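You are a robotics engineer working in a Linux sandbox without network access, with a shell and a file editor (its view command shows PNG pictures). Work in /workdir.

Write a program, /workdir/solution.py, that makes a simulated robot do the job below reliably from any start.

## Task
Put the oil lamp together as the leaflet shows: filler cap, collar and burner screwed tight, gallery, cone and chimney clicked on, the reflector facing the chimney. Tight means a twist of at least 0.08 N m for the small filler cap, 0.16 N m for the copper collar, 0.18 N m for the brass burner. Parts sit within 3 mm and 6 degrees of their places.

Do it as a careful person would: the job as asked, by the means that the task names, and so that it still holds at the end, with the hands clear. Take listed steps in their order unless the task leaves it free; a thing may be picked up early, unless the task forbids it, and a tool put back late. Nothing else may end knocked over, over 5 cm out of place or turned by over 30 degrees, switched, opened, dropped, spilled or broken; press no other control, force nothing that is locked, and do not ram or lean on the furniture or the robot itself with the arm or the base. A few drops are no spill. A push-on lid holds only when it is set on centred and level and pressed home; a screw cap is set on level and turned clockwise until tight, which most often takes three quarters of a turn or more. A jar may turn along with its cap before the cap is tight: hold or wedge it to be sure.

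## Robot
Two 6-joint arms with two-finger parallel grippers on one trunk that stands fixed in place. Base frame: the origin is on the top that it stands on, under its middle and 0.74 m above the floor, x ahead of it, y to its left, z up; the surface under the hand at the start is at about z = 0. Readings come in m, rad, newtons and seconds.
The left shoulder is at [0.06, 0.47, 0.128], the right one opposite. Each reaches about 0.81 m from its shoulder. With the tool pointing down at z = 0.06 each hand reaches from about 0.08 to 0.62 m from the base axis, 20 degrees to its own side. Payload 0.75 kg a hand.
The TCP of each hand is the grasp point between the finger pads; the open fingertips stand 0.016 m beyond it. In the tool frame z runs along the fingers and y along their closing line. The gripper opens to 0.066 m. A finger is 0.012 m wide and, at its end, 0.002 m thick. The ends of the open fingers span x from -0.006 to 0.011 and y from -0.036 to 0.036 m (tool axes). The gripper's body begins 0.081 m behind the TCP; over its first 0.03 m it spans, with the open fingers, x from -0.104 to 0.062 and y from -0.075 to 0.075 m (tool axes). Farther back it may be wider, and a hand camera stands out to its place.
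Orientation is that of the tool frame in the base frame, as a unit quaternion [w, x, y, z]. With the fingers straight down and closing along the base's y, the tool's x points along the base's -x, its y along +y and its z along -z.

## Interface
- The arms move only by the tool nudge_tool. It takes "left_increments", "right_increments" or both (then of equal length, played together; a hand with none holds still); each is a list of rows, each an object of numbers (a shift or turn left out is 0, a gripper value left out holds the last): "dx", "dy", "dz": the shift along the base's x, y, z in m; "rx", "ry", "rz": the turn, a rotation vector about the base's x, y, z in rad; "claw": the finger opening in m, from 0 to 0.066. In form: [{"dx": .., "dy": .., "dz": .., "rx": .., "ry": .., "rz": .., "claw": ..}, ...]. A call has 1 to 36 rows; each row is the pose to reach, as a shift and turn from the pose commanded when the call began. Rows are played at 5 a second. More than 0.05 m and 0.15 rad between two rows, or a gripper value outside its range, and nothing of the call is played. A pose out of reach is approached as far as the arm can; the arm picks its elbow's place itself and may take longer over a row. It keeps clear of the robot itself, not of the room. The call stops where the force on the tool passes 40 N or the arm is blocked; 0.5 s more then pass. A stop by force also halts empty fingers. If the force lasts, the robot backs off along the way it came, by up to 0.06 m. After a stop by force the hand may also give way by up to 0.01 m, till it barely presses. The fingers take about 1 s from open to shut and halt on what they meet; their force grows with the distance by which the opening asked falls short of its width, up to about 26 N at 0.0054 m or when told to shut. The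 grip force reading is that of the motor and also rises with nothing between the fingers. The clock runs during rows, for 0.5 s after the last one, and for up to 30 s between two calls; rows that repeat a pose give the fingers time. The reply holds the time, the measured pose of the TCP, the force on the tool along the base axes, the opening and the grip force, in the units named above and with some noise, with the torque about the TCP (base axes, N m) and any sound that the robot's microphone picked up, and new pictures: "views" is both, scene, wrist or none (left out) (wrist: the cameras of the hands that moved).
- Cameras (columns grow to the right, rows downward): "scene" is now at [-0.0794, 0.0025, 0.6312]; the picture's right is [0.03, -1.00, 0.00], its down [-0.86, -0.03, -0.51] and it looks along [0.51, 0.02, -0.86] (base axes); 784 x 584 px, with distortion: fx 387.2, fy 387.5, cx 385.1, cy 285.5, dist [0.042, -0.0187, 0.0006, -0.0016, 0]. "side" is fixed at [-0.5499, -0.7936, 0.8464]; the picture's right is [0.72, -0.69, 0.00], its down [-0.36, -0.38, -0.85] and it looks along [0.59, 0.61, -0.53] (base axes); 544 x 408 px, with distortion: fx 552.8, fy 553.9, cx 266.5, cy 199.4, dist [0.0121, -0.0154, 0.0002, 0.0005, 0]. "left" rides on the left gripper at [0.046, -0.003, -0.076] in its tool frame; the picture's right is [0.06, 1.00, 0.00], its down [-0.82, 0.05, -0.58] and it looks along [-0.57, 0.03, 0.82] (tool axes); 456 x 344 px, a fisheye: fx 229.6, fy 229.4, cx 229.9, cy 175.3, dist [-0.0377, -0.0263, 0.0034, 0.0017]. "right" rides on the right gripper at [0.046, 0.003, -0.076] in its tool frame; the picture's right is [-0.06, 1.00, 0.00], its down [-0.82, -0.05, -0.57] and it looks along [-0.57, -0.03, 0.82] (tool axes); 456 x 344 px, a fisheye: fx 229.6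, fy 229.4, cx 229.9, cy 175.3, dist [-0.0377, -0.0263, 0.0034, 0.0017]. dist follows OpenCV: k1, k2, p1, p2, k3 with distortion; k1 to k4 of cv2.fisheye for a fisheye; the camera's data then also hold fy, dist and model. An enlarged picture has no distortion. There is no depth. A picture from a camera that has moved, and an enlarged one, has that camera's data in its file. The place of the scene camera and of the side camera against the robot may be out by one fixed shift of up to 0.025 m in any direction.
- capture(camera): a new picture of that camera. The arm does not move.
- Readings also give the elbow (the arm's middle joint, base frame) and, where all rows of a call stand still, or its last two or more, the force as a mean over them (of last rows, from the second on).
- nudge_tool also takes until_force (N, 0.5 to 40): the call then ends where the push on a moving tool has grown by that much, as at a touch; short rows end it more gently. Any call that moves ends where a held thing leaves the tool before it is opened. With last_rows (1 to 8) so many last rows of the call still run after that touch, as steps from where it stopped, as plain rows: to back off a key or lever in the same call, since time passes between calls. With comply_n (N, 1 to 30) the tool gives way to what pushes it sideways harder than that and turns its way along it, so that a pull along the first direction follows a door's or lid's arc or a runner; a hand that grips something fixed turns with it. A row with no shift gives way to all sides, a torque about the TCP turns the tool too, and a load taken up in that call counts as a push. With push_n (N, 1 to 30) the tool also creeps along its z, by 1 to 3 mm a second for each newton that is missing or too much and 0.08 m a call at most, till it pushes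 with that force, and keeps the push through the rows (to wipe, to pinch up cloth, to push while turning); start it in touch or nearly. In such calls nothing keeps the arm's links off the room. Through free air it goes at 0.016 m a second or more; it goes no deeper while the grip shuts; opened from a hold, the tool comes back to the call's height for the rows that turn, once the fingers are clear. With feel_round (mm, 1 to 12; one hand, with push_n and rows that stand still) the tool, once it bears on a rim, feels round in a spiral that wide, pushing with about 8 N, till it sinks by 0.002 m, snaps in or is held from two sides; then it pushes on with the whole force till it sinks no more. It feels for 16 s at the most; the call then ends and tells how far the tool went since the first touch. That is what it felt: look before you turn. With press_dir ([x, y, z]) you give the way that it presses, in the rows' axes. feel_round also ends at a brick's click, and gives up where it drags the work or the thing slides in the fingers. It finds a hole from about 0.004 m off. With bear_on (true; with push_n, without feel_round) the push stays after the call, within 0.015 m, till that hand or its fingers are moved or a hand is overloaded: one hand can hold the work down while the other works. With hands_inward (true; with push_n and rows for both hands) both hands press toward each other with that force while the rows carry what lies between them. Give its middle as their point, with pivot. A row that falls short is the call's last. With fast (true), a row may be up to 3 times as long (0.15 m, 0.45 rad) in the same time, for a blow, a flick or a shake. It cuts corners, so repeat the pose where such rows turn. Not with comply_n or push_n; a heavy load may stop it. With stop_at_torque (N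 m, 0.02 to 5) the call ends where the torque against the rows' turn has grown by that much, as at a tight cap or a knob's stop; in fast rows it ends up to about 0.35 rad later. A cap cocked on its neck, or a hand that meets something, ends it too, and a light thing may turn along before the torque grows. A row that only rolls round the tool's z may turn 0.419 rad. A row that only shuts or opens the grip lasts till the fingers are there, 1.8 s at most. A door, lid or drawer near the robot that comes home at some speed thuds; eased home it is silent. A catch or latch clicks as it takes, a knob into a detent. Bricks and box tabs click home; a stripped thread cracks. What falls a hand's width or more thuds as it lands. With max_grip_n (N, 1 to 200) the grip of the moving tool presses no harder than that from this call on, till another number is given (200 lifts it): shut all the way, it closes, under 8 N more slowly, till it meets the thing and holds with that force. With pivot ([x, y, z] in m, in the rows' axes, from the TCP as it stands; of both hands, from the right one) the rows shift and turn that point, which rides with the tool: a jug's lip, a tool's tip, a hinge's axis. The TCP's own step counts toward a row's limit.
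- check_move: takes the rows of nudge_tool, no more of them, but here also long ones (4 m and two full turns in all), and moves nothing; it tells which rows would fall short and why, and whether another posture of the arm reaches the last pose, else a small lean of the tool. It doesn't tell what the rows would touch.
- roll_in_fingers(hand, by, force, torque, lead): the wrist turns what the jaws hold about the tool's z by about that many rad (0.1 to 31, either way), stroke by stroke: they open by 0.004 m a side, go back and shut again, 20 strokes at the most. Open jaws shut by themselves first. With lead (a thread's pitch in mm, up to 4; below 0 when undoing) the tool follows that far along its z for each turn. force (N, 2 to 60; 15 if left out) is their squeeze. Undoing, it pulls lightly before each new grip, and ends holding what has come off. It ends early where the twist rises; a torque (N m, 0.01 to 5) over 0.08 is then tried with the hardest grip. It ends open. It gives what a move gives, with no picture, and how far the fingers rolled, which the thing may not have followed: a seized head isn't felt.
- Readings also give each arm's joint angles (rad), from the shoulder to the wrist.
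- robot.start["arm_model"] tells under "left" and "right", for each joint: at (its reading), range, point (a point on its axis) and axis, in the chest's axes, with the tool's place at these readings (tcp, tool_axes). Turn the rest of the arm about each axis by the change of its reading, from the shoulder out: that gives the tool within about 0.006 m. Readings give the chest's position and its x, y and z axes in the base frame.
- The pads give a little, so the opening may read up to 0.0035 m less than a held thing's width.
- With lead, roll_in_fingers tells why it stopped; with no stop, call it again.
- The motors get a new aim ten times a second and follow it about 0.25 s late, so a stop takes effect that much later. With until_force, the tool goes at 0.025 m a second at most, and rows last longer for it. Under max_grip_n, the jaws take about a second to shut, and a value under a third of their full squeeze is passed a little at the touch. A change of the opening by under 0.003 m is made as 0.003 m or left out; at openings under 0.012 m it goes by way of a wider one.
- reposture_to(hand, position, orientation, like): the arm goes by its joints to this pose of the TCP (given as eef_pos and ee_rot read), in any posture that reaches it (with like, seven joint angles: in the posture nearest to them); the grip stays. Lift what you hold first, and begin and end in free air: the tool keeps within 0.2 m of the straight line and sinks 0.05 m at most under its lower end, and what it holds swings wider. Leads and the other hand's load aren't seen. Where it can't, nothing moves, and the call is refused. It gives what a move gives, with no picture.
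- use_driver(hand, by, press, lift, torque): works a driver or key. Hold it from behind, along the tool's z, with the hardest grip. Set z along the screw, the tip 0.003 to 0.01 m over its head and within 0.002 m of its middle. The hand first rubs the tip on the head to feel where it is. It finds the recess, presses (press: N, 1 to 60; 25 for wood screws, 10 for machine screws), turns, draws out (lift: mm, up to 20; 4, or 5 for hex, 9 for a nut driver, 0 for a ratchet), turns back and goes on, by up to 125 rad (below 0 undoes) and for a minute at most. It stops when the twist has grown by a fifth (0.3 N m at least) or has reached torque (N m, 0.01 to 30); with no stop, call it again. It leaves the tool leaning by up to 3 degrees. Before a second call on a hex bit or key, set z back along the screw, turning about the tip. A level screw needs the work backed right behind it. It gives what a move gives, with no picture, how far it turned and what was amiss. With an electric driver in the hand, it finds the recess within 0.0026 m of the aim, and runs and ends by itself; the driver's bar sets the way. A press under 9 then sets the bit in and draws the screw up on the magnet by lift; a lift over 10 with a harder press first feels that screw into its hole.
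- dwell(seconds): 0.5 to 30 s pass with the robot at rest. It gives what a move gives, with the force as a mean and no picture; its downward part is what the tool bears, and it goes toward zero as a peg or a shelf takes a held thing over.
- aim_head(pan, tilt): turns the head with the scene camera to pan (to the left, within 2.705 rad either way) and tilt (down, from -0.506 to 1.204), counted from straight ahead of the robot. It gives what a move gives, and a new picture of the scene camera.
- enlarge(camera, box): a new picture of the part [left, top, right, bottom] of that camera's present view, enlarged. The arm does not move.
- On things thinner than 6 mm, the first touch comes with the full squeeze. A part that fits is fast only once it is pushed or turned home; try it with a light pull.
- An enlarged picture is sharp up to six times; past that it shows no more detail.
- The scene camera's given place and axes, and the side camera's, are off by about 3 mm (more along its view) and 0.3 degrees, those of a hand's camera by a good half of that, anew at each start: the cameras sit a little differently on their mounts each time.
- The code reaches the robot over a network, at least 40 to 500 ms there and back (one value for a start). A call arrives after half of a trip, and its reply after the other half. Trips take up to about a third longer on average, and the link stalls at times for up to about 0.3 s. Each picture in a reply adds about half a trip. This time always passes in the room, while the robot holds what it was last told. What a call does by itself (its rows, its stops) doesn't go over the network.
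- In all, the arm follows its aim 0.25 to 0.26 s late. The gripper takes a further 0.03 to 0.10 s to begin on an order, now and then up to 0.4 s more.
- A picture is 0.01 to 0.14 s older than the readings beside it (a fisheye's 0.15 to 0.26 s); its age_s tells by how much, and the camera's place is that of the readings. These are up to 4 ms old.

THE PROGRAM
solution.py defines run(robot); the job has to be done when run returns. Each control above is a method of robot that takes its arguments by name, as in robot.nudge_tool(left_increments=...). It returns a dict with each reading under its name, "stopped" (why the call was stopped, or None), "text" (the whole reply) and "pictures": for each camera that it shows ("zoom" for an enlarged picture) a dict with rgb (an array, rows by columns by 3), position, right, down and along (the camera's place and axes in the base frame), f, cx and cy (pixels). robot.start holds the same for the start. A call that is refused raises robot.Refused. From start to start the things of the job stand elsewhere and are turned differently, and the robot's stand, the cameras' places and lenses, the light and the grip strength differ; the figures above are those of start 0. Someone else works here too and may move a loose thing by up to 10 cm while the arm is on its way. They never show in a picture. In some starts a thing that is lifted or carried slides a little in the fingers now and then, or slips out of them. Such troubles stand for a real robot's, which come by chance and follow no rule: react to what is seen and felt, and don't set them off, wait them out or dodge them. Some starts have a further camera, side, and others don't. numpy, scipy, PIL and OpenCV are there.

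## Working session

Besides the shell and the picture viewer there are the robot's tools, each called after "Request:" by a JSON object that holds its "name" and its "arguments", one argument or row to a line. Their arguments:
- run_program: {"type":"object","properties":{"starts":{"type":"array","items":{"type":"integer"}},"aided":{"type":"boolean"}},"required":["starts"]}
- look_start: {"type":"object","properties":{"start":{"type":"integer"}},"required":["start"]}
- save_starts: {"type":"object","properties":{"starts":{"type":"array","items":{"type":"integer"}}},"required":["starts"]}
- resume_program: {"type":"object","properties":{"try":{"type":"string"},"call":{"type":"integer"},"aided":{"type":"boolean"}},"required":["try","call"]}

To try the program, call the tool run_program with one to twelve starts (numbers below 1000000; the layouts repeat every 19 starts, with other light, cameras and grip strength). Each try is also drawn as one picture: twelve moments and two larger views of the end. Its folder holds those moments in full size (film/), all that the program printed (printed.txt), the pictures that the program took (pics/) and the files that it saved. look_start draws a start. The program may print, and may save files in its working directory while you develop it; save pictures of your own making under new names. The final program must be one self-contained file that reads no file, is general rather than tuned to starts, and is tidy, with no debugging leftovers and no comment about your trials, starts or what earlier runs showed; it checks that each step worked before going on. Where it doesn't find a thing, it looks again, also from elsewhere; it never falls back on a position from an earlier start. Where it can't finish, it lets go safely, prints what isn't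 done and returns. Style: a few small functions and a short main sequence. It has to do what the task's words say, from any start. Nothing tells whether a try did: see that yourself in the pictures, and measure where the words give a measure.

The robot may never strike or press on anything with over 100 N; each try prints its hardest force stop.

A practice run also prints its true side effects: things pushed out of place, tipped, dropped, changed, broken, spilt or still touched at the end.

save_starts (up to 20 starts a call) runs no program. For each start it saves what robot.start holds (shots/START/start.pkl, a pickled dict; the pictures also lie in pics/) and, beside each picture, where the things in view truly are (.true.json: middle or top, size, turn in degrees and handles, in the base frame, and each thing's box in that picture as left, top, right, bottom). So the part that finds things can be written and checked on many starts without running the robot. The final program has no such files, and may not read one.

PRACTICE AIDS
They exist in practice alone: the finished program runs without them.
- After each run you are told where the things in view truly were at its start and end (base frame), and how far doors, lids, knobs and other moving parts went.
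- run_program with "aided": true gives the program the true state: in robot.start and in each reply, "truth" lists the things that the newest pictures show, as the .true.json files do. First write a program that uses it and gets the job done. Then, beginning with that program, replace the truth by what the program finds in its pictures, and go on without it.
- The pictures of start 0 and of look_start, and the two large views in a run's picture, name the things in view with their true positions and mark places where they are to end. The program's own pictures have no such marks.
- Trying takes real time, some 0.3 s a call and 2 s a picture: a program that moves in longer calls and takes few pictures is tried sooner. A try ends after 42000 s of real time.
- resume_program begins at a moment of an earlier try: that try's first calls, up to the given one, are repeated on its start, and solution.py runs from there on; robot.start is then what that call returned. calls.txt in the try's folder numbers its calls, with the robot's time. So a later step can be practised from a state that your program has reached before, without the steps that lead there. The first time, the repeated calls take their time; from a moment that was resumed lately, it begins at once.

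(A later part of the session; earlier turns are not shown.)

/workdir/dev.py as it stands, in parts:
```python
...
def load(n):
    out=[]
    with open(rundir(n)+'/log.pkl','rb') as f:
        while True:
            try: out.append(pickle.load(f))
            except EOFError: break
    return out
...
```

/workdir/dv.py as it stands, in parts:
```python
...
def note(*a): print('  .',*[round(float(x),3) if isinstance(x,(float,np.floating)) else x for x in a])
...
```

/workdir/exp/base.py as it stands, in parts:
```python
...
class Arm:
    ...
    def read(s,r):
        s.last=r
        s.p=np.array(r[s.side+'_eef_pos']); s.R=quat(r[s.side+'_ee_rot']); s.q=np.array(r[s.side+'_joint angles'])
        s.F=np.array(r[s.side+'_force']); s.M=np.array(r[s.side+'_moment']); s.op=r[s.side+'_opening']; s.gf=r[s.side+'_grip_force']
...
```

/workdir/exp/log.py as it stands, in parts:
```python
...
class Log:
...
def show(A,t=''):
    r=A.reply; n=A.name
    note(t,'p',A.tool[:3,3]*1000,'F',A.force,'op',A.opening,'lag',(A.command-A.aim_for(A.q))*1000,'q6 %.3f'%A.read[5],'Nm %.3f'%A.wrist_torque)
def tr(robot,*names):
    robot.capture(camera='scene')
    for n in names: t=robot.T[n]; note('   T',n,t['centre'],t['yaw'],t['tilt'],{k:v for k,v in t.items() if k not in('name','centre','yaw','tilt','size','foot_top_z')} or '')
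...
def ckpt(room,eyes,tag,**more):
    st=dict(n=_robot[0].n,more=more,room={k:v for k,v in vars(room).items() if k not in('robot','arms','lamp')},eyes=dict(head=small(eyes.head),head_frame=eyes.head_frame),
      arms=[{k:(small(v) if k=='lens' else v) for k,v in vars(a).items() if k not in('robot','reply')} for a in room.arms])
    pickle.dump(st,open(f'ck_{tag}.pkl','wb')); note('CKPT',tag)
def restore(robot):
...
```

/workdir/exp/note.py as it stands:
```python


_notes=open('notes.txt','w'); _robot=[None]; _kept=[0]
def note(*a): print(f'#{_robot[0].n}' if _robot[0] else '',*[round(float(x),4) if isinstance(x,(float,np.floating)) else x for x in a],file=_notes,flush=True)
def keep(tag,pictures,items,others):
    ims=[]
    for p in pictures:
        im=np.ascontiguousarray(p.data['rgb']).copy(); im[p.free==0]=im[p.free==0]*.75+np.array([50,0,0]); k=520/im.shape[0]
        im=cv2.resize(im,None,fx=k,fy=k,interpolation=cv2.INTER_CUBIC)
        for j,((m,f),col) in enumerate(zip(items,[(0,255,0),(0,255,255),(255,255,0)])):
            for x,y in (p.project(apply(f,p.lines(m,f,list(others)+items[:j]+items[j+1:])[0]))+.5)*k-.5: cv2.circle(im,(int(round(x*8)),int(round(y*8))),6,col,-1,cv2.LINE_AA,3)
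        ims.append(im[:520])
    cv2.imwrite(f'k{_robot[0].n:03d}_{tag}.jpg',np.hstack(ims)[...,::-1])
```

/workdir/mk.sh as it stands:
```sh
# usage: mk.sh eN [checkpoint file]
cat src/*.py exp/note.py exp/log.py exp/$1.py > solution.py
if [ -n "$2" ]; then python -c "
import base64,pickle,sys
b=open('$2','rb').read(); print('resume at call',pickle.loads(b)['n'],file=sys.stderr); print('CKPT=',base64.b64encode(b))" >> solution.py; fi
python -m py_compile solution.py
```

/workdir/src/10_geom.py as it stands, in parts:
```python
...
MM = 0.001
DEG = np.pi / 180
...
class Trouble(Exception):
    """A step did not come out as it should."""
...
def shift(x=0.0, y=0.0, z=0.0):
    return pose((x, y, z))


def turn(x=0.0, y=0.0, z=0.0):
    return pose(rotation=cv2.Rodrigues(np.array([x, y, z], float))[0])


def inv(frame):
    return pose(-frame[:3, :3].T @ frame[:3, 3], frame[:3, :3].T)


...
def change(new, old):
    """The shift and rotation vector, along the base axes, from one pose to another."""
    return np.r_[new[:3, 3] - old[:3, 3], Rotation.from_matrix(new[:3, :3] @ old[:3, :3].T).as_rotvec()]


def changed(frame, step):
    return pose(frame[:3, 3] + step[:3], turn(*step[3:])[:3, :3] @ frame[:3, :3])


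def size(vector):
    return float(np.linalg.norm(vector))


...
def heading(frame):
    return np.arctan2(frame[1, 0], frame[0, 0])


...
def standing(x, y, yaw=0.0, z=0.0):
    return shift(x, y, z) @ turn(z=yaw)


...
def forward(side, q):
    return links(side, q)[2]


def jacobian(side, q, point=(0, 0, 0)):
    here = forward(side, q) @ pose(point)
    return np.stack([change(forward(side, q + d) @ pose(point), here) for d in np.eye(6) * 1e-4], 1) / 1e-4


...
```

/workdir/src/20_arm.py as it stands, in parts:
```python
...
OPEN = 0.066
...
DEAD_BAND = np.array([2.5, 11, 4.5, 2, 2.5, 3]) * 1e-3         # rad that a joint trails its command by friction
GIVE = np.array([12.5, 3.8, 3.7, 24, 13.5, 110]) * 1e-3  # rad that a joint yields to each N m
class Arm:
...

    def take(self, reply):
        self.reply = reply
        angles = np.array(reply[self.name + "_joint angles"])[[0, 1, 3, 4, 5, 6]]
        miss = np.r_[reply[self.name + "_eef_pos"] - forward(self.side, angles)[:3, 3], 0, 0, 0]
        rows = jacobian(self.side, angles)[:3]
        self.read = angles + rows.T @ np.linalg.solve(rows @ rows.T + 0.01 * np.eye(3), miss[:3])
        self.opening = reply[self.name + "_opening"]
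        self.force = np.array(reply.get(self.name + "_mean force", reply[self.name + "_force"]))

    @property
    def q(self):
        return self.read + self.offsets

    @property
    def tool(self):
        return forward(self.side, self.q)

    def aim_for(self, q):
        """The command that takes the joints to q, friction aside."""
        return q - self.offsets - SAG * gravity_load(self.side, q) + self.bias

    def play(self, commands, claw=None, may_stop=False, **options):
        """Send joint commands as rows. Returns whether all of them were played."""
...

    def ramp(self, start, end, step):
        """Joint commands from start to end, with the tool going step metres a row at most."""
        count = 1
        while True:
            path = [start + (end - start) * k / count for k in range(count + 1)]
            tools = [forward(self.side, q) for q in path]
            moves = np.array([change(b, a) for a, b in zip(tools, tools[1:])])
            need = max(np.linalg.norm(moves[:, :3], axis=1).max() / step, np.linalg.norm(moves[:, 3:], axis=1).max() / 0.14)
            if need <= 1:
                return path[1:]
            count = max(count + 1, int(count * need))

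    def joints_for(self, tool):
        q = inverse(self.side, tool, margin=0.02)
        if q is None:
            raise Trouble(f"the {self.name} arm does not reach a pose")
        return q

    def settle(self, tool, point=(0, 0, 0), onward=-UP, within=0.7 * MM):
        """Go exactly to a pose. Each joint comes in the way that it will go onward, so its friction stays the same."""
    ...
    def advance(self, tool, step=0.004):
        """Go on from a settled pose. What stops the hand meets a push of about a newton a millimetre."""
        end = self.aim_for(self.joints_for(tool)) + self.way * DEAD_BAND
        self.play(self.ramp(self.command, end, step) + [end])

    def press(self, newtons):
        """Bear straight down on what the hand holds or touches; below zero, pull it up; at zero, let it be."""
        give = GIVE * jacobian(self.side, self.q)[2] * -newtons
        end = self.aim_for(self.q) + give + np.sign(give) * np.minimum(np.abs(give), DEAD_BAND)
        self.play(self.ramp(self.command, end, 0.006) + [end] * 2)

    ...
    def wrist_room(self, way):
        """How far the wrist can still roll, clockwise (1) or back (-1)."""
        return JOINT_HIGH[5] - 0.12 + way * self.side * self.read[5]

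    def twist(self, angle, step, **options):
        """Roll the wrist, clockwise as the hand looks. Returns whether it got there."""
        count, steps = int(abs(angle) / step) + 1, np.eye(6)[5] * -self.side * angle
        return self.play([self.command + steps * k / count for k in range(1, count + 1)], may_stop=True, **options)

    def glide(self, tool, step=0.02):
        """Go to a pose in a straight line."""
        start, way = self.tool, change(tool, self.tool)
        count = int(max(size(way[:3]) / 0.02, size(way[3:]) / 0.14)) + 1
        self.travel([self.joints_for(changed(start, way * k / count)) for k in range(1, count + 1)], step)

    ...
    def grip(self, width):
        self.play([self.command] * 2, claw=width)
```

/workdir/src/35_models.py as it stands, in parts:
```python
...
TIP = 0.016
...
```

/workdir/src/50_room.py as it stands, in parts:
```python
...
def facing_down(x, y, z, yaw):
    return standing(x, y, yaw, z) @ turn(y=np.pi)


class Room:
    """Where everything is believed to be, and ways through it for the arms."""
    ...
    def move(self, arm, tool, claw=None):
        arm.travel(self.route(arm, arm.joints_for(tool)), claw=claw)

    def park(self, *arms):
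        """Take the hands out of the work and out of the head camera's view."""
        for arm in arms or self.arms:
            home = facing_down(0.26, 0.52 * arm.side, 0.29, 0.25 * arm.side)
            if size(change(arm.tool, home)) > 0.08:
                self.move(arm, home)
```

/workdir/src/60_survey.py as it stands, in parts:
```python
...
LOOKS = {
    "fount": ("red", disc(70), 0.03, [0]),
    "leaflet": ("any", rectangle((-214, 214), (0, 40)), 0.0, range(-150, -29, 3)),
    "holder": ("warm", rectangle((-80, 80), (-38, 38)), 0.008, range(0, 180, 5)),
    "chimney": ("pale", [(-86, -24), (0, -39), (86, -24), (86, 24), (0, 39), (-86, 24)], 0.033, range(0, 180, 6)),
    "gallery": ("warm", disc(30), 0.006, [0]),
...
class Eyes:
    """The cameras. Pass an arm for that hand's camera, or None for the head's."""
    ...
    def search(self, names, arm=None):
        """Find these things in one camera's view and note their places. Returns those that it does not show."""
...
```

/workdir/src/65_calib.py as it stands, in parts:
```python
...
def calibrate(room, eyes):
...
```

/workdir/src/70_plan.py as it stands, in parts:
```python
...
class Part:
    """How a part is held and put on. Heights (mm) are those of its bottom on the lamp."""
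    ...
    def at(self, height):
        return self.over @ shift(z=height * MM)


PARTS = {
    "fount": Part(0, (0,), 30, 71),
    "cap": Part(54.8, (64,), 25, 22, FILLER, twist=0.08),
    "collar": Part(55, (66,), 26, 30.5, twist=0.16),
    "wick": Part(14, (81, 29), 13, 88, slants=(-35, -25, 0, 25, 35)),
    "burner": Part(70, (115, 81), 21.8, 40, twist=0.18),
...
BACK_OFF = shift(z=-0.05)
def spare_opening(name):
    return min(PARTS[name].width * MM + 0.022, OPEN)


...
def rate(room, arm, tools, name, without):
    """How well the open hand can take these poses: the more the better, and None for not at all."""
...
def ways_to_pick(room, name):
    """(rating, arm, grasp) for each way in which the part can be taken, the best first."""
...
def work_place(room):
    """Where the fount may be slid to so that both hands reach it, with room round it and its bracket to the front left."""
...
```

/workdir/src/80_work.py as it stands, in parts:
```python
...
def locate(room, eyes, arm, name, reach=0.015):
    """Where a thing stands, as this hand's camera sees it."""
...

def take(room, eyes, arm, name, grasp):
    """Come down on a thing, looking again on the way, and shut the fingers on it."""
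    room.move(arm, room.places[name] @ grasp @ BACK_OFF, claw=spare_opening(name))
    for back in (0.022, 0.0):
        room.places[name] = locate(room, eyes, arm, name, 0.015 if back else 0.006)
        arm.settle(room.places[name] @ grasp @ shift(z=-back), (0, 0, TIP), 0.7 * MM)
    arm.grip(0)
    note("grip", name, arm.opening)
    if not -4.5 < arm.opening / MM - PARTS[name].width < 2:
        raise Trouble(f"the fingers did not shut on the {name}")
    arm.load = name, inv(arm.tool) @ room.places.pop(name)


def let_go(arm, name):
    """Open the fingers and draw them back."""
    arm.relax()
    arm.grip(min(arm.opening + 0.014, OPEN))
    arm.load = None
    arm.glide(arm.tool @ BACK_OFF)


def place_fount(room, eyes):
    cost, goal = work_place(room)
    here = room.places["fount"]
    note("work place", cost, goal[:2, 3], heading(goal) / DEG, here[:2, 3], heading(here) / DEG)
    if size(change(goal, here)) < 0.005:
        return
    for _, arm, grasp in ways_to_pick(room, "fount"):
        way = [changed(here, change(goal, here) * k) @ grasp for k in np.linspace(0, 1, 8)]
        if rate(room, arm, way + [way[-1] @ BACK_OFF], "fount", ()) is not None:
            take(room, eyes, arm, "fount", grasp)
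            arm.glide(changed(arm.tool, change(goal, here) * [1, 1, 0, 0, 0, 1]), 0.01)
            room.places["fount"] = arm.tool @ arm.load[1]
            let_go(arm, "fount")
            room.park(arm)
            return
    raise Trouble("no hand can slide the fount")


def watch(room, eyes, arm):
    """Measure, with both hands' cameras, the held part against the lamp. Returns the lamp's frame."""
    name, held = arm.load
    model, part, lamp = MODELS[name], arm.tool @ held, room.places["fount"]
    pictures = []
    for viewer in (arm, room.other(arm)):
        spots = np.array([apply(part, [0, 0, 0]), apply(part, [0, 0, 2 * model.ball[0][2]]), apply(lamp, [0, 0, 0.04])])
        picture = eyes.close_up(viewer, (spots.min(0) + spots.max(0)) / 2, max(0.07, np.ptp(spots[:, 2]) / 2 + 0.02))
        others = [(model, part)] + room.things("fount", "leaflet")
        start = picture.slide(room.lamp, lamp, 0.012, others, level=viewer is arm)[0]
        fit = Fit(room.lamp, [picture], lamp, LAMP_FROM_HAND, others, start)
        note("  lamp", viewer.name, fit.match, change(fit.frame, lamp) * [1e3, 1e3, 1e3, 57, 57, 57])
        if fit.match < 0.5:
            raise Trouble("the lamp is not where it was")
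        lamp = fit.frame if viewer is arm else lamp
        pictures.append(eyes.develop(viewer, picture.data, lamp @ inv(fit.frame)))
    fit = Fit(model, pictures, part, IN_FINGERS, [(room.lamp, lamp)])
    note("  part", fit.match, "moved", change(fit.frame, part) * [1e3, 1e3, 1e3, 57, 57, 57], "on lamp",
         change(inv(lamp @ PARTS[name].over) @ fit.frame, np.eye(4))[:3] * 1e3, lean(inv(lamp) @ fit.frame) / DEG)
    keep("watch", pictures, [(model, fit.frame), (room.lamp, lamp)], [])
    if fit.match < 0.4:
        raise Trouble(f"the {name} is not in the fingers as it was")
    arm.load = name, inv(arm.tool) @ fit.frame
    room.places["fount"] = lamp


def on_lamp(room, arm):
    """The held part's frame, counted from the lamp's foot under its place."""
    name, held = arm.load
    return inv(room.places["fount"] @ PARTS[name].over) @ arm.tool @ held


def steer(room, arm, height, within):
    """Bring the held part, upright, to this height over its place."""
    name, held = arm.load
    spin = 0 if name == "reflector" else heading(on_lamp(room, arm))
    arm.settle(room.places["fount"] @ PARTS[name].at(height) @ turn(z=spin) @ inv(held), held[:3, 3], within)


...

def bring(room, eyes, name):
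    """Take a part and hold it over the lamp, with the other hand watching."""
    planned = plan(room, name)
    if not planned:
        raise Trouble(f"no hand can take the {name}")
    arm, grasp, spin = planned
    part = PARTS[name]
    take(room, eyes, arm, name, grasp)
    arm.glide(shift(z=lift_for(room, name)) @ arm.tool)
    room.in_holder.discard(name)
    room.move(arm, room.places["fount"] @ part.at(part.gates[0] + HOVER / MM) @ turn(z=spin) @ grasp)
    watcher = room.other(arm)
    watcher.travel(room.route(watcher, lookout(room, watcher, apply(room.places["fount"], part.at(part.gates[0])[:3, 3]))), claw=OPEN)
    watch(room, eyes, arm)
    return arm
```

```bash
cd /workdir && python - <<'E'
s=open('src/20_arm.py').read()
a=s.index('    def press('); b=s.index('    @property\n    def wrist_torque')
s=s[:a]+'''    def press(self, newtons, tool=None):
        """Bear straight down on what the hand holds or touches; below zero, pull it up; at zero, let it be."""
        q = self.q if tool is None else self.joints_for(tool)
        give = GIVE * jacobian(self.side, q)[2] * -newtons
        end = self.aim_for(q) + give + np.sign(give) * np.minimum(np.abs(give), DEAD_BAND)
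        self.play(self.ramp(self.command, end, 0.006) + [end] * 2)

'''+s[b:]
s=s.replace('''    def ramp(self''','''    def restate(self):
        """Give the motors their command outright: at first, and after a stop, it is known only roughly."""
        tool = forward(self.side, self.command)
        self.take(self.robot.reposture_to(hand=self.name, position=tool[:3, 3].tolist(), like=self.angles,
                                          orientation=np.roll(Rotation.from_matrix(tool[:3, :3]).as_quat(), 1).tolist()))

    def ramp(self''')
s=s.replace('''        angles = np.array(reply[self.name + "_joint angles"])[[0, 1, 3, 4, 5, 6]]
''','''        self.angles = list(reply[self.name + "_joint angles"])
        angles = np.delete(self.angles, 2)
''')
s=s.replace('''        self.force = np.array(reply.get(self.name + "_mean force", reply[self.name + "_force"]))
''','''        self.force = np.array(reply.get(self.name + "_mean force", reply[self.name + "_force"]))
        self.moment = np.array(reply[self.name + "_moment"])
''')
open('src/20_arm.py','w').write(s)
s=open('src/50_room.py').read()
s=s.replace('''                self.move(arm, home)
''','''                self.move(arm, home)
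                arm.restate()
''')
open('src/50_room.py','w').write(s)
s=open('src/70_plan.py').read()
s=s.replace('"fount": Part(0, (0,), 30, 71)','"fount": Part(0, (0,), 30, 72.5)').replace('Part(54.8, (64,)','Part(51, (64,)')
open('src/70_plan.py','w').write(s)

s=open('src/80_work.py').read()
a=s.index('def take('); b=s.index('def watch(')
s=s[:a]+'''def take(room, eyes, arm, name, grasp):
    """Come down on a thing, looking again on the way, and shut the fingers on it."""
    room.move(arm, room.places[name] @ grasp @ BACK_OFF, claw=spare_opening(name))
    for back, reach in ((0.032, 0.015), (0.024, 0.006)):
        room.places[name] = locate(room, eyes, arm, name, reach)
        tool = room.places[name] @ grasp
        arm.settle(tool @ shift(z=-back), (0, 0, TIP), tool[:3, 2], 1.2 * MM)
    arm.advance(tool, 0.008)
    note("at grasp", change(tool, arm.tool)[:3] * 1000)
    arm.grip(0)
    note("grip", name, arm.opening)
    if not -4.5 < arm.opening / MM - PARTS[name].width < 2:
        raise Trouble(f"the fingers did not shut on the {name}")
    arm.load = name, inv(arm.tool) @ room.places.pop(name)


def let_go(arm):
    """Open the fingers and draw them back."""
    arm.press(0)
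    arm.grip(min(arm.opening + 0.014, OPEN))
    arm.load = None
    arm.glide(arm.tool @ BACK_OFF)


def place_fount(room, eyes):
    cost, goal = work_place(room)
    here = room.places["fount"]
    note("work place", cost, goal[:2, 3], heading(goal) / DEG, here[:2, 3], heading(here) / DEG)
    if size(change(goal, here)) < 0.005:
        return
    for _, arm, grasp in ways_to_pick(room, "fount"):
        way = [changed(here, change(goal, here) * k) @ grasp for k in np.linspace(0, 1, 8)]
        if rate(room, arm, way + [way[-1] @ BACK_OFF], "fount", ()) is not None:
            take(room, eyes, arm, "fount", grasp)
            arm.glide(changed(shift(z=0.004) @ arm.tool, change(goal, here) * [1, 1, 0, 0, 0, 1]), 0.006)
            show(arm, "slid")
            room.places["fount"] = standing(*(arm.tool @ arm.load[1])[:2, 3], heading(arm.tool @ arm.load[1]))
            let_go(arm)
            room.park(arm)
            return
    raise Trouble("no hand can slide the fount")


'''+s[b:]
a=s.index('def steer('); b=s.index('def bring(')
s=s[:a]+'''def holding_at(room, arm, height):
    """The tool pose that holds its load upright at this height over its place."""
    name, held = arm.load
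    spin = 0 if name == "reflector" else heading(on_lamp(room, arm))
    return room.places["fount"] @ PARTS[name].at(height) @ turn(z=spin) @ inv(held)


def pass_gate(room, eyes, arm, gate):
    """Line the part up just over a narrow place and lower it in."""
    name = arm.load[0]
    depth = min(7, gate + 1.5 - PARTS[name].seat)
    for attempt in range(5):
        for height in (gate + 10, gate + 3):
            arm.settle(holding_at(room, arm, height), arm.load[1][:3, 3], within=0.6 * MM)
            watch(room, eyes, arm)
        arm.advance(holding_at(room, arm, gate - depth))
        note("sunk", on_lamp(room, arm)[:3, 3] * 1000)
        watch(room, eyes, arm)
        if on_lamp(room, arm)[2, 3] < (gate - 2.5) * MM:
            return
    raise Trouble(f"the {name} does not go in")


def on_axis(room, arm, name, lowest=0.0):
    """The tool pose upright on the part's axis, at the hand's present height and turn."""
    axis = room.places["fount"] @ PARTS[name].over
    local = inv(axis) @ arm.tool
    return axis @ facing_down(0, 0, max(local[2, 3], lowest), heading(local) + np.pi)


'''+s[b:]
open('src/80_work.py','w').write(s)
s=open('exp/log.py').read()
s=s.replace("'F',A.force,","'F',A.force,'M',A.moment,")
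open('exp/log.py','w').write(s)
E
cat > exp/e13.py <<'E'
def run(robot):
    robot=Log(robot); room=Room(robot); eyes=Eyes(room)
    calibrate(room,eyes); note('MISSING',eyes.search(list(LOOKS))); ckpt(room,eyes,'survey')
    place_fount(room,eyes); note(room.places['fount'][:3,3]); eyes.search(['fount']); tr(robot,'fount'); ckpt(room,eyes,'placed')
    A=bring(room,eyes,'cap'); ckpt(room,eyes,'cap_over')
    pass_gate(room,eyes,A,64); tr(robot,'cap','fount'); ckpt(room,eyes,'cap_in')
    for stroke in range(7):
        A.press(4,on_axis(room,A,'cap')); show(A,'press')
        ok=A.twist(A.wrist_room(1),0.25,stop_at_torque=0.06); show(A,'twist'); tr(robot,'cap','fount')
        if not ok: break
        A.press(0,on_axis(room,A,'cap')); A.grip(0.045)
        A.twist(-A.wrist_room(-1),0.4); show(A,'back')
        room.places['fount']=locate(room,eyes,A,'fount',.006)
        A.settle(on_axis(room,A,'cap',.073),(0,0,TIP))
        A.grip(0); show(A,'grip')
    A.press(8,on_axis(room,A,'cap')); show(A,'press'); tr(robot,'cap','fount')
    for k in range(14):
        A.twist(0.03,0.04); show(A,'step')
        if k%3==2: tr(robot,'cap','fount')
E
sh mk.sh e13
```

```text
(no output)
```

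Request:
{"name": "run_program", "arguments": {
  "starts": [5,11],
  "aided": true
}}

```text
start 5: the program ran to its end; ended at 237 s after 146 calls; force stops 0; side effects: filler cap is still touched; picture: runs/028_start5/film.png
truly, at the start (base frame, m): lamp fount middle [0.234, 0.051, 0.033], turned -109.0 degrees; lamp wick middle [0.201, 0.326, 0.056], turned -52.0 degrees; tin reflector middle [0.241, 0.264, 0.097], turned -52.0 degrees; small filler cap middle [0.074, 0.264, 0.01], turned 105.0 degrees; copper collar middle [0.388, 0.277, 0.013], turned 73.0 degrees; brass burner middle [0.156, -0.124, 0.017], turned -111.0 degrees; pronged gallery middle [0.427, -0.298, 0.007], turned 64.0 degrees; flame cone middle [0.382, 0.074, 0.016], turned 132.0 degrees; glass chimney middle [0.259, -0.222, 0.031], turned -162.0 degrees; wick holder middle [0.23, 0.29, 0.023], turned -52.0 degrees; leaflet middle [0.551, 0.107, 0.133], turned -91.0 degrees
truly, at the end (base frame, m): lamp fount middle [0.228, 0.043, 0.033], turned -103.0 degrees; lamp wick middle [0.201, 0.326, 0.056], turned -52.0 degrees; tin reflector middle [0.241, 0.264, 0.097], turned -52.0 degrees; small filler cap middle [0.221, 0.096, 0.062], turned 129.0 degrees; copper collar middle [0.388, 0.277, 0.013], turned 73.0 degrees; brass burner middle [0.156, -0.124, 0.017], turned -111.0 degrees; pronged gallery middle [0.427, -0.298, 0.007], turned 64.0 degrees; flame cone middle [0.382, 0.074, 0.016], turned 132.0 degrees; glass chimney middle [0.259, -0.222, 0.031], turned -162.0 degrees; wick holder middle [0.23, 0.29, 0.023], turned -52.0 degrees; leaflet middle [0.551, 0.107, 0.133], turned -91.0 degrees

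start 11: the program crashed; ended at 178 s after 80 calls; force stops 0; side effects: none; picture: runs/028_start11/film.png
truly, at the start (base frame, m): lamp fount middle [0.26, -0.036, 0.033], turned -40.0 degrees; lamp wick middle [0.281, 0.294, 0.056], turned -90.0 degrees; tin reflector middle [0.274, 0.22, 0.097], turned -90.0 degrees; small filler cap middle [0.129, 0.054, 0.01], turned -78.0 degrees; copper collar middle [0.181, 0.237, 0.013], turned 47.0 degrees; brass burner middle [0.249, -0.224, 0.017], turned 128.0 degrees; pronged gallery middle [0.126, -0.332, 0.007], turned -157.0 degrees; flame cone middle [0.113, -0.089, 0.016], turned 127.0 degrees; glass chimney middle [0.408, -0.323, 0.031], turned -92.0 degrees; leaflet middle [0.565, 0.062, 0.133], turned -71.0 degrees; wick holder middle [0.281, 0.248, 0.023], turned -90.0 degrees
truly, at the end (base frame, m): lamp fount middle [0.254, -0.021, 0.033], turned -46.0 degrees; lamp wick middle [0.281, 0.294, 0.056], turned -90.0 degrees; tin reflector middle [0.274, 0.22, 0.097], turned -90.0 degrees; small filler cap middle [0.107, 0.11, 0.01], turned -77.0 degrees; copper collar middle [0.181, 0.237, 0.013], turned 47.0 degrees; brass burner middle [0.249, -0.224, 0.017], turned 128.0 degrees; pronged gallery middle [0.126, -0.332, 0.007], turned -157.0 degrees; flame cone middle [0.113, -0.089, 0.016], turned 127.0 degrees; glass chimney middle [0.408, -0.323, 0.031], turned -92.0 degrees; wick holder middle [0.281, 0.248, 0.023], turned -90.0 degrees; leaflet middle [0.565, 0.062, 0.133], turned -71.0 degrees
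Traceback (most recent call last):
  File "solution.py", line 1332, in run
    A=bring(room,eyes,'cap'); ckpt(room,eyes,'cap_over')
  File "solution.py", line 1262, in bring
    take(room, eyes, arm, name, grasp)
    ~~~~^^^^^^^^^^^^^^^^^^^^^^^^^^^^^^
  File "solution.py", line 1154, in take
    room.places[name] = locate(room, eyes, arm, name, reach)
                        ~~~~~~^^^^^^^^^^^^^^^^^^^^^^^^^^^^^^
  File "solution.py", line 1146, in locate
    raise Trouble(f"the {name} is not where it was")
<run_path>.Trouble: the cap is not where it was
```

```bash
cd /workdir && d=runs/028_start5; sed -n '/CKPT survey/,$p' $d/notes.txt | cut -c1-220; tail $d/printed.txt
```

```text
#51 CKPT survey
#51 work place 0.0196 [0.23 0.03] -80.0 [0.23 0.05] -109.4313
#53 locate fount 0.967 [ 0.7   0.31  0.83 -0.03 -0.31 -0.25]
#54    settle [-0.14 -1.25 -8.76] [-1.33 11.36  8.41  2.16 -4.53  3.24]
#55    settle [-0.14 -0.72 -1.14] [-0.36  4.88 -5.1   0.51  7.68 -3.76]
#56 locate fount 0.9849 [-0.82 -0.24 -0.05 -0.07  0.07  0.09]
#57    settle [ 0.08  1.18 -0.17] [ 1.12  4.43 -7.5  -1.45  1.63 -0.47]
#58 at grasp [ 0.16 -0.62 -1.48]
#59 grip fount 0.0296
#60 slid p [228.46  33.11  71.15] F [2.9 9.5 2. ] M [-0.14 -0.05 -0.07] op 0.0276 lag [ -3.43 -14.91   9.87  -2.38   1.4  -10.76] q6 -0.520 Nm -0.125
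#65 [0.23 0.03 0.  ]
#67 fount 0.895 0.895 0.895 True [0.23 0.04 0.  ]
#68    T fount [0.23, 0.04, 0.033] -103.0 0 
#68 CKPT placed
#70 locate cap 0.77 [-0.74 -3.72  1.25  0.09  0.41 -0.03]
#71    settle [-0.89  0.76  0.58] [ 2.45 -1.99 -0.64  1.71  5.85  2.78]
#72    settle [ 0.36 -0.41  0.43] [-0.98 -2.38  0.27 -0.67 -1.55 -1.22]
#73 locate cap 0.75 [-0.83  0.82  0.05  0.21  0.29 -0.07]
#74    settle [-0.03  0.45 -0.39] [ 0.72  2.33 -0.42 -1.    1.82 -3.38]
#75 at grasp [ 0.94 -0.2  -1.14]
#76 grip cap 0.0232
#80   lamp left 0.9537 [ 0.28 -0.29  1.11  0.1   0.32  0.04]
#81   lamp right 0.9419 [ 0.02  1.24 -0.1  -0.   -0.73 -0.15]
#81   part 0.8286 moved [-0.64 -0.59  1.03  0.04  0.    0.01] on lamp [-0.38 -3.37 96.  ] 1.3217
#81 CKPT cap_over
#82    settle [ 1.31  0.4  -5.02] [-6.52 10.91  1.75  6.49 -5.75 -1.01]
#83    settle [-0.31  0.2  -1.18] [ 3.49  0.38  3.62 -5.97 -4.09  1.99]
#84    settle [0.1  0.07 0.38] [-1.53 -1.07  0.23  2.5   0.06  1.99]
#85   lamp left 0.9688 [-0.21  0.1   0.09  0.06  0.02  0.04]
#86   lamp right 0.9121 [ 0.52  1.34 -0.3  -0.06 -0.75 -0.18]
#86   part 0.9342 moved [ 0.04 -0.11 -0.39  0.12  0.28  0.  ] on lamp [ 0.16  0.21 73.08] 0.2134
#87    settle [-0.3   0.51 -0.3 ] [ 0.87 -1.14  2.77 -1.41 -1.2  -1.62]
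#88    settle [-0.27 -0.48  0.24] [ 0.78 -1.06  0.71  0.54 -2.28 -1.62]
#89   lamp left 0.971 [-0.22 -0.02  0.1   0.02  0.03 -0.04]
#90   lamp right 0.884 [ 0.82  1.46 -0.45 -0.07 -0.78 -0.07]
#90   part 0.9079 moved [-0.03  0.07  0.18 -0.03 -0.16  0.  ] on lamp [-0.66  0.24 66.82] 0.1844
#91 sunk [ 0.19 -0.41 57.25]
#92   lamp left 0.9514 [-0.43 -0.11  0.22 -0.07  0.03  0.02]
#93   lamp right 0.8938 [ 1.13  1.81 -0.79 -0.02 -0.8   0.18]
#93   part 0.9467 moved [ 0.09 -0.1  -0.18  0.   -0.1  -0.  ] on lamp [ 0.13  0.11 56.92] 0.341
#94    T cap [0.222, 0.093, 0.068] 122.0 1 
#94    T fount [0.229, 0.04, 0.033] -103.0 0 
#94 CKPT cap_in
#95 press p [224.93  90.8   79.29] F [ 0.29 -0.49  4.19] M [ 0.09  0.   -0.01] op 0.0232 lag [-0.22 11.87  5.82 -1.07 -2.12  0.6 ] q6 -0.131 Nm -0.033
#96 twist p [225.21  90.21  78.41] F [ 0.9 -2.4  5. ] M [0.1  0.02 0.06] op 0.0232 lag [-0.16 11.1   3.8  -1.1   4.55 -4.4 ] q6 -2.929 Nm 0.013
#97    T cap [0.222, 0.095, 0.066] -38.0 0 
#97    T fount [0.229, 0.042, 0.033] -103.0 0 
#100 back p [225.56  89.5   78.53] F [ 0.1 -0.7 -0.4] M [-0.06 -0.04  0.  ] op 0.0452 lag [ 0.67  1.11 -1.24 -2.5   3.2  10.21] q6 2.925 Nm -0.120
#101 locate fount 0.7764 [ 0.3   1.24 -0.04  0.14  0.12  1.3 ]
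#102    settle [-0.14  0.11  0.32] [ 0.83  1.69 -3.72 -1.31  6.01  4.37]
#103 grip p [224.81  90.79  78.22] F [0.04 0.72 1.01] M [-0.07  0.01  0.  ] op 0.0238 lag [ 2.22 11.23  3.98  1.69 -2.03  3.44] q6 2.922 Nm -0.059
#104 press p [224.71  90.79  78.22] F [ 0.85 -2.24  2.41] M [0.01 0.03 0.01] op 0.0238 lag [ 0.3  14.78  4.67 -1.84  4.66  1.08] q6 2.922 Nm -0.037
#105 twist p [224.65  91.59  76.67] F [ 1.  -1.4  1.5] M [-0.04 -0.18  0.04] op 0.0238 lag [-0.07 11.25  4.36  0.45  2.23 -5.92] q6 -2.927 Nm 0.027
#106    T cap [0.221, 0.095, 0.065] -13.0 0 
#106    T fount [0.228, 0.043, 0.033] -103.0 0 
#109 back p [224.67  91.29  76.53] F [ 0.1 -2.4  1.2] M [0.08 0.05 0.  ] op 0.0448 lag [ 0.65  0.02 -0.57 -1.4  -1.52  8.67] q6 2.925 Nm -0.106
#110 locate fount 0.7705 [-0.05  0.67 -0.26 -0.05 -0.03  0.7 ]
#111    settle [ 0.99 -0.05 -0.83] [-2.57  1.48  0.8   0.9  -3.75  0.16]
#112    settle [-1.04 -0.11  0.6 ] [ 3.17  0.7  -3.24 -1.62  6.29 -1.84]
#113    settle [-0.46 -0.33  0.11] [ 1.95  1.06 -2.02 -1.27  2.27  5.16]
#114 grip p [224.49  91.9   76.43] F [0.19 1.01 0.97] M [-0.06 -0.03  0.  ] op 0.0232 lag [ 3.29 11.55  3.42  1.28 -1.43 -1.42] q6 2.929 Nm -0.014
#115 press p [224.49  91.99  76.42] F [0.55 0.   1.76] M [-0.07 -0.02  0.05] op 0.0232 lag [ 1.84 13.87  5.96 -1.6   1.54  2.32] q6 2.929 Nm -0.048
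#116 twist p [224.17  92.12  74.99] F [0.2 0.2 0.4] M [-0.04 -0.07  0.  ] op 0.0232 lag [ 0.09  9.55  7.29  1.06 -0.74 -8.68] q6 -2.923 Nm 0.052
#117    T cap [0.221, 0.096, 0.063] 13.0 0 
#117    T fount [0.228, 0.043, 0.033] -103.0 0 
#120 back p [223.87  92.28  74.99] F [ 0.9 -0.9 -0.2] M [0.08 0.06 0.01] op 0.0452 lag [ 0.07 -0.73  1.1   0.29 -5.42  7.58] q6 2.923 Nm -0.096
#121 locate fount 0.75 [-0.02  0.4   0.23 -0.04 -0.06  0.05]
#122    settle [ 0.35  0.11 -0.1 ] [-0.9  -2.97  4.85  0.06 -6.88  1.35]
#123 grip p [223.88  92.01  74.7 ] F [-0.29  1.55  2.39] M [-0.03 -0.04 -0.04] op 0.024 lag [ 3.32  9.87  4.9   1.52 -3.29 -1.86] q6 2.927 Nm -0.010
#124 press p [223.86  92.1   74.58] F [ 0.91 -1.86 10.8 ] M [0.14 0.06 0.02] op 0.024 lag [ 0.04 12.64  7.41 -0.69  0.17  0.17] q6 2.927 Nm -0.029
#125 !! {'stopped': 'stopped in row 18 (left hand): the torque grew by the amount asked; the commanded pose is now the measured one', 'stopped in row 18 (left hand)': 'the torque grew by the amount asked; the commanded p
#125 twist p [223.66  92.19  73.64] F [-0.8  1.5  4.3] M [-0.08  0.05 -0.11] op 0.0238 lag [ 0.51 15.72  3.34 -0.92  3.31 -4.36] q6 -1.203 Nm 0.012
#126    T cap [0.221, 0.096, 0.062] 137.0 0 
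#126    T fount [0.228, 0.043, 0.033] -103.0 0 
#127 press p [223.56  92.18  73.64] F [ 0.98 -0.61  9.01] M [ 0.1   0.02 -0.06] op 0.0238 lag [-1.88 24.98 10.29  2.16  1.35 -9.81] q6 -1.196 Nm 0.062
#128    T cap [0.221, 0.096, 0.062] 137.0 0 
#128    T fount [0.228, 0.043, 0.033] -103.0 0 
#129 step p [223.56  92.18  73.64] F [0.5 1.8 9.5] M [-0.02  0.03  0.09] op 0.0238 lag [ -1.88  24.98  10.29   2.16   1.35 -34.81] q6 -1.201 Nm 0.289
#130 step p [223.6   92.2   73.63] F [ 0.7 -2.8  5. ] M [-0.02 -0.09  0.14] op 0.024 lag [  0.55  24.96  10.26  -3.14   1.35 -22.81] q6 -1.243 Nm 0.180
#131 step p [223.59  92.17  73.66] F [ 0.1 -1.5  2.7] M [0.02 0.06 0.08] op 0.0238 lag [  1.25  24.99  10.31  -4.84   1.37 -28.81] q6 -1.267 Nm 0.235
#132    T cap [0.221, 0.096, 0.062] 134.0 0 
#132    T fount [0.228, 0.043, 0.033] -103.0 0 
#133 step p [223.59  92.17  73.66] F [ 0.1 -2.7  2.1] M [ 0.09 -0.03  0.12] op 0.0238 lag [  1.25  24.99  10.31  -4.84   1.37 -32.81] q6 -1.293 Nm 0.271
#134 step p [223.59  92.18  73.56] F [ 1.9 -0.8  3.8] M [0.11 0.05 0.14] op 0.0238 lag [  1.25  24.78  10.29  -4.84   1.45 -30.81] q6 -1.325 Nm 0.253
#135 step p [223.61  92.16  73.56] F [ 0.7 -0.2  3.6] M [0.08 0.01 0.16] op 0.0238 lag [  1.27  25.     9.91  -4.85   2.09 -31.81] q6 -1.354 Nm 0.262
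#136    T cap [0.221, 0.096, 0.062] 130.0 0 
#136    T fount [0.228, 0.043, 0.033] -103.0 0 
#137 step p [223.7   92.17  73.56] F [ 0.5 -1.9  3. ] M [ 0.01 -0.01  0.14] op 0.0238 lag [  1.45  24.96   9.99  -4.77   2.16 -33.81] q6 -1.382 Nm 0.280
#138 step p [223.79  92.28  73.55] F [ 1.  -0.4  3.1] M [0.06 0.07 0.14] op 0.0238 lag [  1.69  25.21   9.57  -4.63   2.43 -31.81] q6 -1.414 Nm 0.262
#139 step p [223.79  92.28  73.46] F [-0.2 -1.8  1.8] M [0.07 0.06 0.03] op 0.0236 lag [  1.7   25.     9.54  -4.63   2.51 -30.81] q6 -1.445 Nm 0.253
#140    T cap [0.221, 0.096, 0.062] 129.0 0 
#140    T fount [0.228, 0.043, 0.033] -103.0 0 
#141 step p [224.08  92.41  73.42] F [ 0.1 -2.   3.2] M [-0.03  0.06  0.  ] op 0.0236 lag [  1.61  24.94   9.54  -2.66   2.54 -18.81] q6 -1.487 Nm 0.144
#142 step p [224.66  92.35  73.24] F [0.1 2.4 3.5] M [-0.04  0.   -0.03] op 0.0234 lag [  2.62  24.14  10.1   -2.19   3.28 -17.81] q6 -1.518 Nm 0.135
#143 step p [224.81  92.45  73.14] F [0.  1.4 4.1] M [-0.13 -0.16  0.06] op 0.0232 lag [  5.51  23.77  10.27  -7.76   2.9  -13.81] q6 -1.552 Nm 0.098
#144    T cap [0.221, 0.096, 0.062] 129.0 0 
#144    T fount [0.228, 0.043, 0.033] -103.0 0 
#145 step p [224.81  92.45  73.05] F [ 0.8 -1.9  2.7] M [0.04 0.04 0.09] op 0.0232 lag [  5.51  23.56  10.24  -7.76   2.98 -21.81] q6 -1.574 Nm 0.171
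#146 step p [224.81  92.47  73.05] F [ 0.6 -1.8  1.1] M [0.   0.05 0.13] op 0.0232 lag [  5.5   23.76   9.92  -7.73   3.35 -30.81] q6 -1.595 Nm 0.253
```

```bash
cd /workdir && cat > exp/e15.py <<'E'
def run(robot):
    robot=Log(robot); room,eyes,more=restore(robot); A=room.arms[0]
    def regrip(z,back=None):
        A.press(0,on_axis(room,A,'cap')); A.grip(0.045)
        A.twist(-(back or A.wrist_room(-1)),0.4)
        room.places['fount']=locate(room,eyes,A,'fount',.006)
        T=on_axis(room,A,'cap'); T[2,3]=z
        A.settle(T,(0,0,TIP)); A.grip(0); show(A,'grip')
    for stroke in range(7):
        A.press(4,on_axis(room,A,'cap'))
        ok=A.twist(A.wrist_room(1),0.25,stop_at_torque=0.06)
        if not ok: break
        regrip(.0765)
    tr(robot,'cap','fount'); ckpt(room,eyes,'cap_down')
    for z in (.074,.070):
        for T in (.1,.15,.2,.25,.3):
            regrip(z,.3); A.press(4,on_axis(room,A,'cap')); q=A.read[5]
            ok=A.twist(0.5,0.03,stop_at_torque=T); show(A,f'T {T} z {z} stopped {not ok} turned {q-A.read[5]:.2f}'); tr(robot,'cap','fount')
            if ok: break
    regrip(.072,.5)
    r=robot.roll_in_fingers(hand='left',by=1.0,force=60,torque=0.15,lead=1.6); note(r['text'].split('chest position')[0][-300:],r['text'].split('head pan')[1]); tr(robot,'cap','fount')
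E
sh mk.sh e15 runs/028_start5/ck_cap_in.pkl
```

```text
resume at call 94
```

Request:
{"name": "resume_program", "arguments": {
  "try": "028_start5",
  "call": 94,
  "aided": true
}}

```text
start 5: the program ran to its end; ended at 360 s after 127 calls; force stops 0; side effects: none; picture: runs/029_start5/film.png
truly, at the start (base frame, m): lamp fount middle [0.234, 0.051, 0.033], turned -109.0 degrees; lamp wick middle [0.201, 0.326, 0.056], turned -52.0 degrees; tin reflector middle [0.241, 0.264, 0.097], turned -52.0 degrees; small filler cap middle [0.074, 0.264, 0.01], turned 105.0 degrees; copper collar middle [0.388, 0.277, 0.013], turned 73.0 degrees; brass burner middle [0.156, -0.124, 0.017], turned -111.0 degrees; pronged gallery middle [0.427, -0.298, 0.007], turned 64.0 degrees; flame cone middle [0.382, 0.074, 0.016], turned 132.0 degrees; glass chimney middle [0.259, -0.222, 0.031], turned -162.0 degrees; wick holder middle [0.23, 0.29, 0.023], turned -52.0 degrees; leaflet middle [0.551, 0.107, 0.133], turned -91.0 degrees
truly, at the end (base frame, m): lamp fount middle [0.234, 0.039, 0.033], turned -108.0 degrees; lamp wick middle [0.201, 0.326, 0.056], turned -52.0 degrees; tin reflector middle [0.241, 0.264, 0.097], turned -52.0 degrees; small filler cap middle [0.232, 0.092, 0.062], turned 117.0 degrees; copper collar middle [0.388, 0.277, 0.013], turned 73.0 degrees; brass burner middle [0.156, -0.124, 0.017], turned -111.0 degrees; pronged gallery middle [0.427, -0.298, 0.007], turned 64.0 degrees; flame cone middle [0.382, 0.074, 0.016], turned 132.0 degrees; glass chimney middle [0.259, -0.222, 0.031], turned -162.0 degrees; wick holder middle [0.23, 0.29, 0.023], turned -52.0 degrees; leaflet middle [0.551, 0.107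, 0.133], turned -91.0 degrees
```

```bash
cd /workdir && d=runs/029_start5; grep -v "settle\|!!" $d/notes.txt | cut -c1-250; tail $d/printed.txt
```

```text
#100 locate fount 0.7466 [ 0.43  1.13 -0.26  0.01  0.16 -0.6 ]
#102 grip p [225.3   90.39  76.39] F [ 0.28 -0.51  1.56] M [-0.01  0.03  0.03] op 0.0238 lag [-1.81 10.66  4.42 -0.21 -1.45  2.02] q6 2.916 Nm -0.046
#108 locate fount 0.7163 [ 0.1   0.68  0.09  0.03 -0.11 -1.08]
#110 grip p [225.04  91.08  75.39] F [-0.37  0.66  1.3 ] M [-0.04 -0.05 -0.05] op 0.0232 lag [ 0.79  9.02  3.6  -5.37 -2.38  3.16] q6 2.923 Nm -0.056
#116 locate fount 0.7664 [ 0.23 -0.03  0.19  0.01  0.1  -0.11]
#118 grip p [225.93  90.35  76.51] F [-0.21  0.19  2.35] M [ 0.12  0.01 -0.01] op 0.024 lag [-2.23 10.12  4.81 -1.04 -2.67 -2.77] q6 2.936 Nm -0.002
#121    T cap [0.223, 0.095, 0.062] 133.0 0 
#121    T fount [0.229, 0.043, 0.033] -103.0 0 
#121 CKPT cap_down
#125 locate fount 0.7583 [ 0.94 -0.14  0.1  -0.11 -0.32 -0.68]
#130 grip p [227.31  91.37  74.1 ] F [-0.66  1.49  2.54] M [0.01 0.   0.04] op 0.0232 lag [-0.69 11.02  3.59 -0.94 -4.34 -2.54] q6 -0.967 Nm -0.004
#132 T 0.1 z 0.074 stopped True turned 0.11 p [227.41  91.38  74.01] F [ 0.9 -0.5  1.5] M [-0.09  0.   -0.05] op 0.0232 lag [ 3.8   2.5   0.59 -8.02 -0.57 18.22] q6 -1.077 Nm -0.193
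#133    T cap [0.224, 0.094, 0.062] 126.0 0 
#133    T fount [0.23, 0.042, 0.033] -104.0 0 
#137 locate fount 0.7587 [ 0.48  0.18 -0.17  0.05  0.13 -0.46]
#139 grip p [228.82  91.66  72.8 ] F [-0.16  0.63  1.45] M [-0.01  0.02 -0.04] op 0.0236 lag [-0.27 10.52  1.96 -0.4  -1.75  2.91] q6 -0.789 Nm -0.054
#141 T 0.15 z 0.074 stopped True turned 0.37 p [230.14  92.84  72.42] F [-0.3 -0.3  1.5] M [-0.03  0.08 -0.07] op 0.0232 lag [ 3.67  2.81  1.34 -8.68 -2.31 19.02] q6 -1.162 Nm -0.200
#142    T cap [0.225, 0.094, 0.062] 121.0 0 
#142    T fount [0.231, 0.041, 0.033] -104.0 0 
#146 locate fount 0.7606 [ 1.   -1.6   0.44 -0.26 -0.16  0.01]
#150 grip p [228.93  90.15  72.94] F [ 0.1  -0.08  1.48] M [0.09 0.03 0.02] op 0.0236 lag [-0.76 10.7   2.84 -1.66 -2.38 -1.7 ] q6 -0.860 Nm -0.012
#152 T 0.2 z 0.074 stopped True turned 0.35 p [229.09  90.43  71.89] F [-0.2  0.2  2.7] M [-0.07  0.1  -0.03] op 0.0232 lag [ 1.12  4.4  -1.08 -4.29  0.04 14.  ] q6 -1.210 Nm -0.155
#153    T cap [0.226, 0.094, 0.062] 120.0 0 
#153    T fount [0.231, 0.041, 0.033] -105.0 0 
#157 locate fount 0.7386 [ 0.78  0.4  -0.1   0.2  -0.02 -0.65]
#160 grip p [230.85  91.11  73.32] F [-0.62  0.63  2.35] M [-0.09 -0.08 -0.04] op 0.0236 lag [ 1.05 11.56  1.82 -1.97 -2.81  3.19] q6 -0.915 Nm -0.056
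#162 T 0.25 z 0.074 stopped False turned 0.51 p [234.87  93.11  72.84] F [2.1 0.2 4.4] M [0.02 0.07 0.02] op 0.0224 lag [10.61 13.96  4.26 -6.74 -1.11  6.03] q6 -1.421 Nm -0.082
#163    T cap [0.227, 0.094, 0.062] 120.0 0 
#163    T fount [0.232, 0.04, 0.033] -105.0 0 
#167 locate fount 0.773 [ 0.81 -1.56 -0.16 -0.07 -0.11 -0.11]
#169 grip p [231.2   89.35  68.88] F [-0.63  0.66  2.08] M [0.09 0.11 0.03] op 0.0222 lag [ 1.28  7.96  4.51 -7.25 -6.54  3.71] q6 -1.119 Nm -0.061
#171 T 0.1 z 0.07 stopped True turned 0.01 p [231.2   89.35  68.78] F [0.2 2.  0.8] M [-0.04  0.05 -0.09] op 0.0222 lag [ 3.7   0.38  4.56 -7.67 -5.41 11.68] q6 -1.129 Nm -0.133
#172    T cap [0.228, 0.093, 0.062] 120.0 0 
#172    T fount [0.233, 0.039, 0.033] -105.0 0 
#176 locate fount 0.7538 [ 1.04  0.24 -0.1   0.08  0.13 -0.42]
#178 grip p [233.2   89.23  69.47] F [-0.19  1.01  1.76] M [ 0.06  0.   -0.11] op 0.0234 lag [-0.05  9.03  2.92 -1.31 -4.37  1.12] q6 -0.827 Nm -0.037
#180 T 0.15 z 0.07 stopped True turned 0.27 p [234.29  90.21  68.54] F [-0.2 -0.6  0.9] M [ 0.03 -0.02  0.01] op 0.0222 lag [ 3.61  1.83 -0.29 -8.43  0.65 10.57] q6 -1.100 Nm -0.123
#181    T cap [0.23, 0.092, 0.062] 119.0 0 
#181    T fount [0.234, 0.038, 0.033] -106.0 0 
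#185 locate fount 0.7441 [ 0.42 -1.2   0.09 -0.07 -0.01 -1.15]
#187 grip p [233.56  87.41  68.99] F [-0.15  0.52  2.72] M [0.05 0.06 0.03] op 0.0238 lag [-2.13 10.14  2.99 -0.58 -3.14 -3.71] q6 -0.796 Nm 0.006
#189 T 0.2 z 0.07 stopped True turned 0.35 p [234.24  87.94  68.01] F [0.1 1.  1.2] M [-0.02  0.04 -0.02] op 0.022 lag [ 4.06  2.49 -0.26 -7.61 -0.01  7.94] q6 -1.145 Nm -0.099
#190    T cap [0.231, 0.091, 0.062] 119.0 0 
#190    T fount [0.234, 0.038, 0.033] -106.0 0 
#194 locate fount 0.7337 [ 1.31 -0.56 -0.15 -0.02 -0.06 -0.27]
#200 grip p [236.18  87.74  68.81] F [-0.64  2.09  1.11] M [ 0.04  0.02 -0.12] op 0.0234 lag [ 0.31  9.9   2.68 -1.19 -4.42 10.26] q6 -0.850 Nm -0.121
#202 T 0.25 z 0.07 stopped True turned 0.36 p [237.77  88.91  68.11] F [-0.4  1.1  0.9] M [ 0.03  0.11 -0.05] op 0.0222 lag [ 3.12  3.42 -0.42 -5.31 -0.94 11.5 ] q6 -1.211 Nm -0.132
#203    T cap [0.233, 0.09, 0.062] 118.0 0 
#203    T fount [0.236, 0.037, 0.033] -107.0 0 
#207 locate fount 0.7348 [ 0.46 -1.33  0.2  -0.04  0.1  -0.45]
#209 grip p [237.17  86.72  69.3 ] F [0.08 1.3  1.59] M [ 0.05 -0.04 -0.03] op 0.0232 lag [ 0.56  9.06  2.73  0.19 -2.52  6.59] q6 -0.913 Nm -0.087
#211 T 0.3 z 0.07 stopped True turned 0.30 p [238.13  87.33  68.23] F [-0.1  0.9  2.3] M [-0.04  0.03  0.  ] op 0.0224 lag [ 5.11  1.93 -0.09 -9.59  1.44 15.2 ] q6 -1.223 Nm -0.165
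#212    T cap [0.234, 0.089, 0.062] 118.0 0 
#212    T fount [0.236, 0.036, 0.033] -107.0 0 
#216 locate fount 0.7345 [ 0.58 -0.47 -0.06  0.01  0.04 -0.49]
#219 grip p [237.56  85.97  70.37] F [ 0.04 -0.06  1.6 ] M [0.03 0.01 0.  ] op 0.0238 lag [-1.44 10.64  0.33 -0.64 -2.19 -2.64] q6 -0.723 Nm -0.003
#220 0.1205]
right_ee_rot: [0.355, -0.47, 0.807, 0.036]
right_force: [0.1, 1.1, 0.0]
right_mean force: [-0.09, 0.4, 0.16]
right_moment: [0.02, 0.03, 0.03]
right_opening: 0.0656
right_grip_force: 0.0
right_joint angles: [1.927, -0.042, 0.0, 2.18, -0.878, 0.986, 1.37]
right_elbow: [0.044, -0.4261, 0.4301]
 , tilt: [-0.003, 0.922]
fingers rolled: 0.419
strokes: 2
stopped: the twist at the wrist rose to the torque asked for
#221    T cap [0.232, 0.092, 0.062] 117.0 0 
#221    T fount [0.234, 0.039, 0.033] -108.0 0 
```

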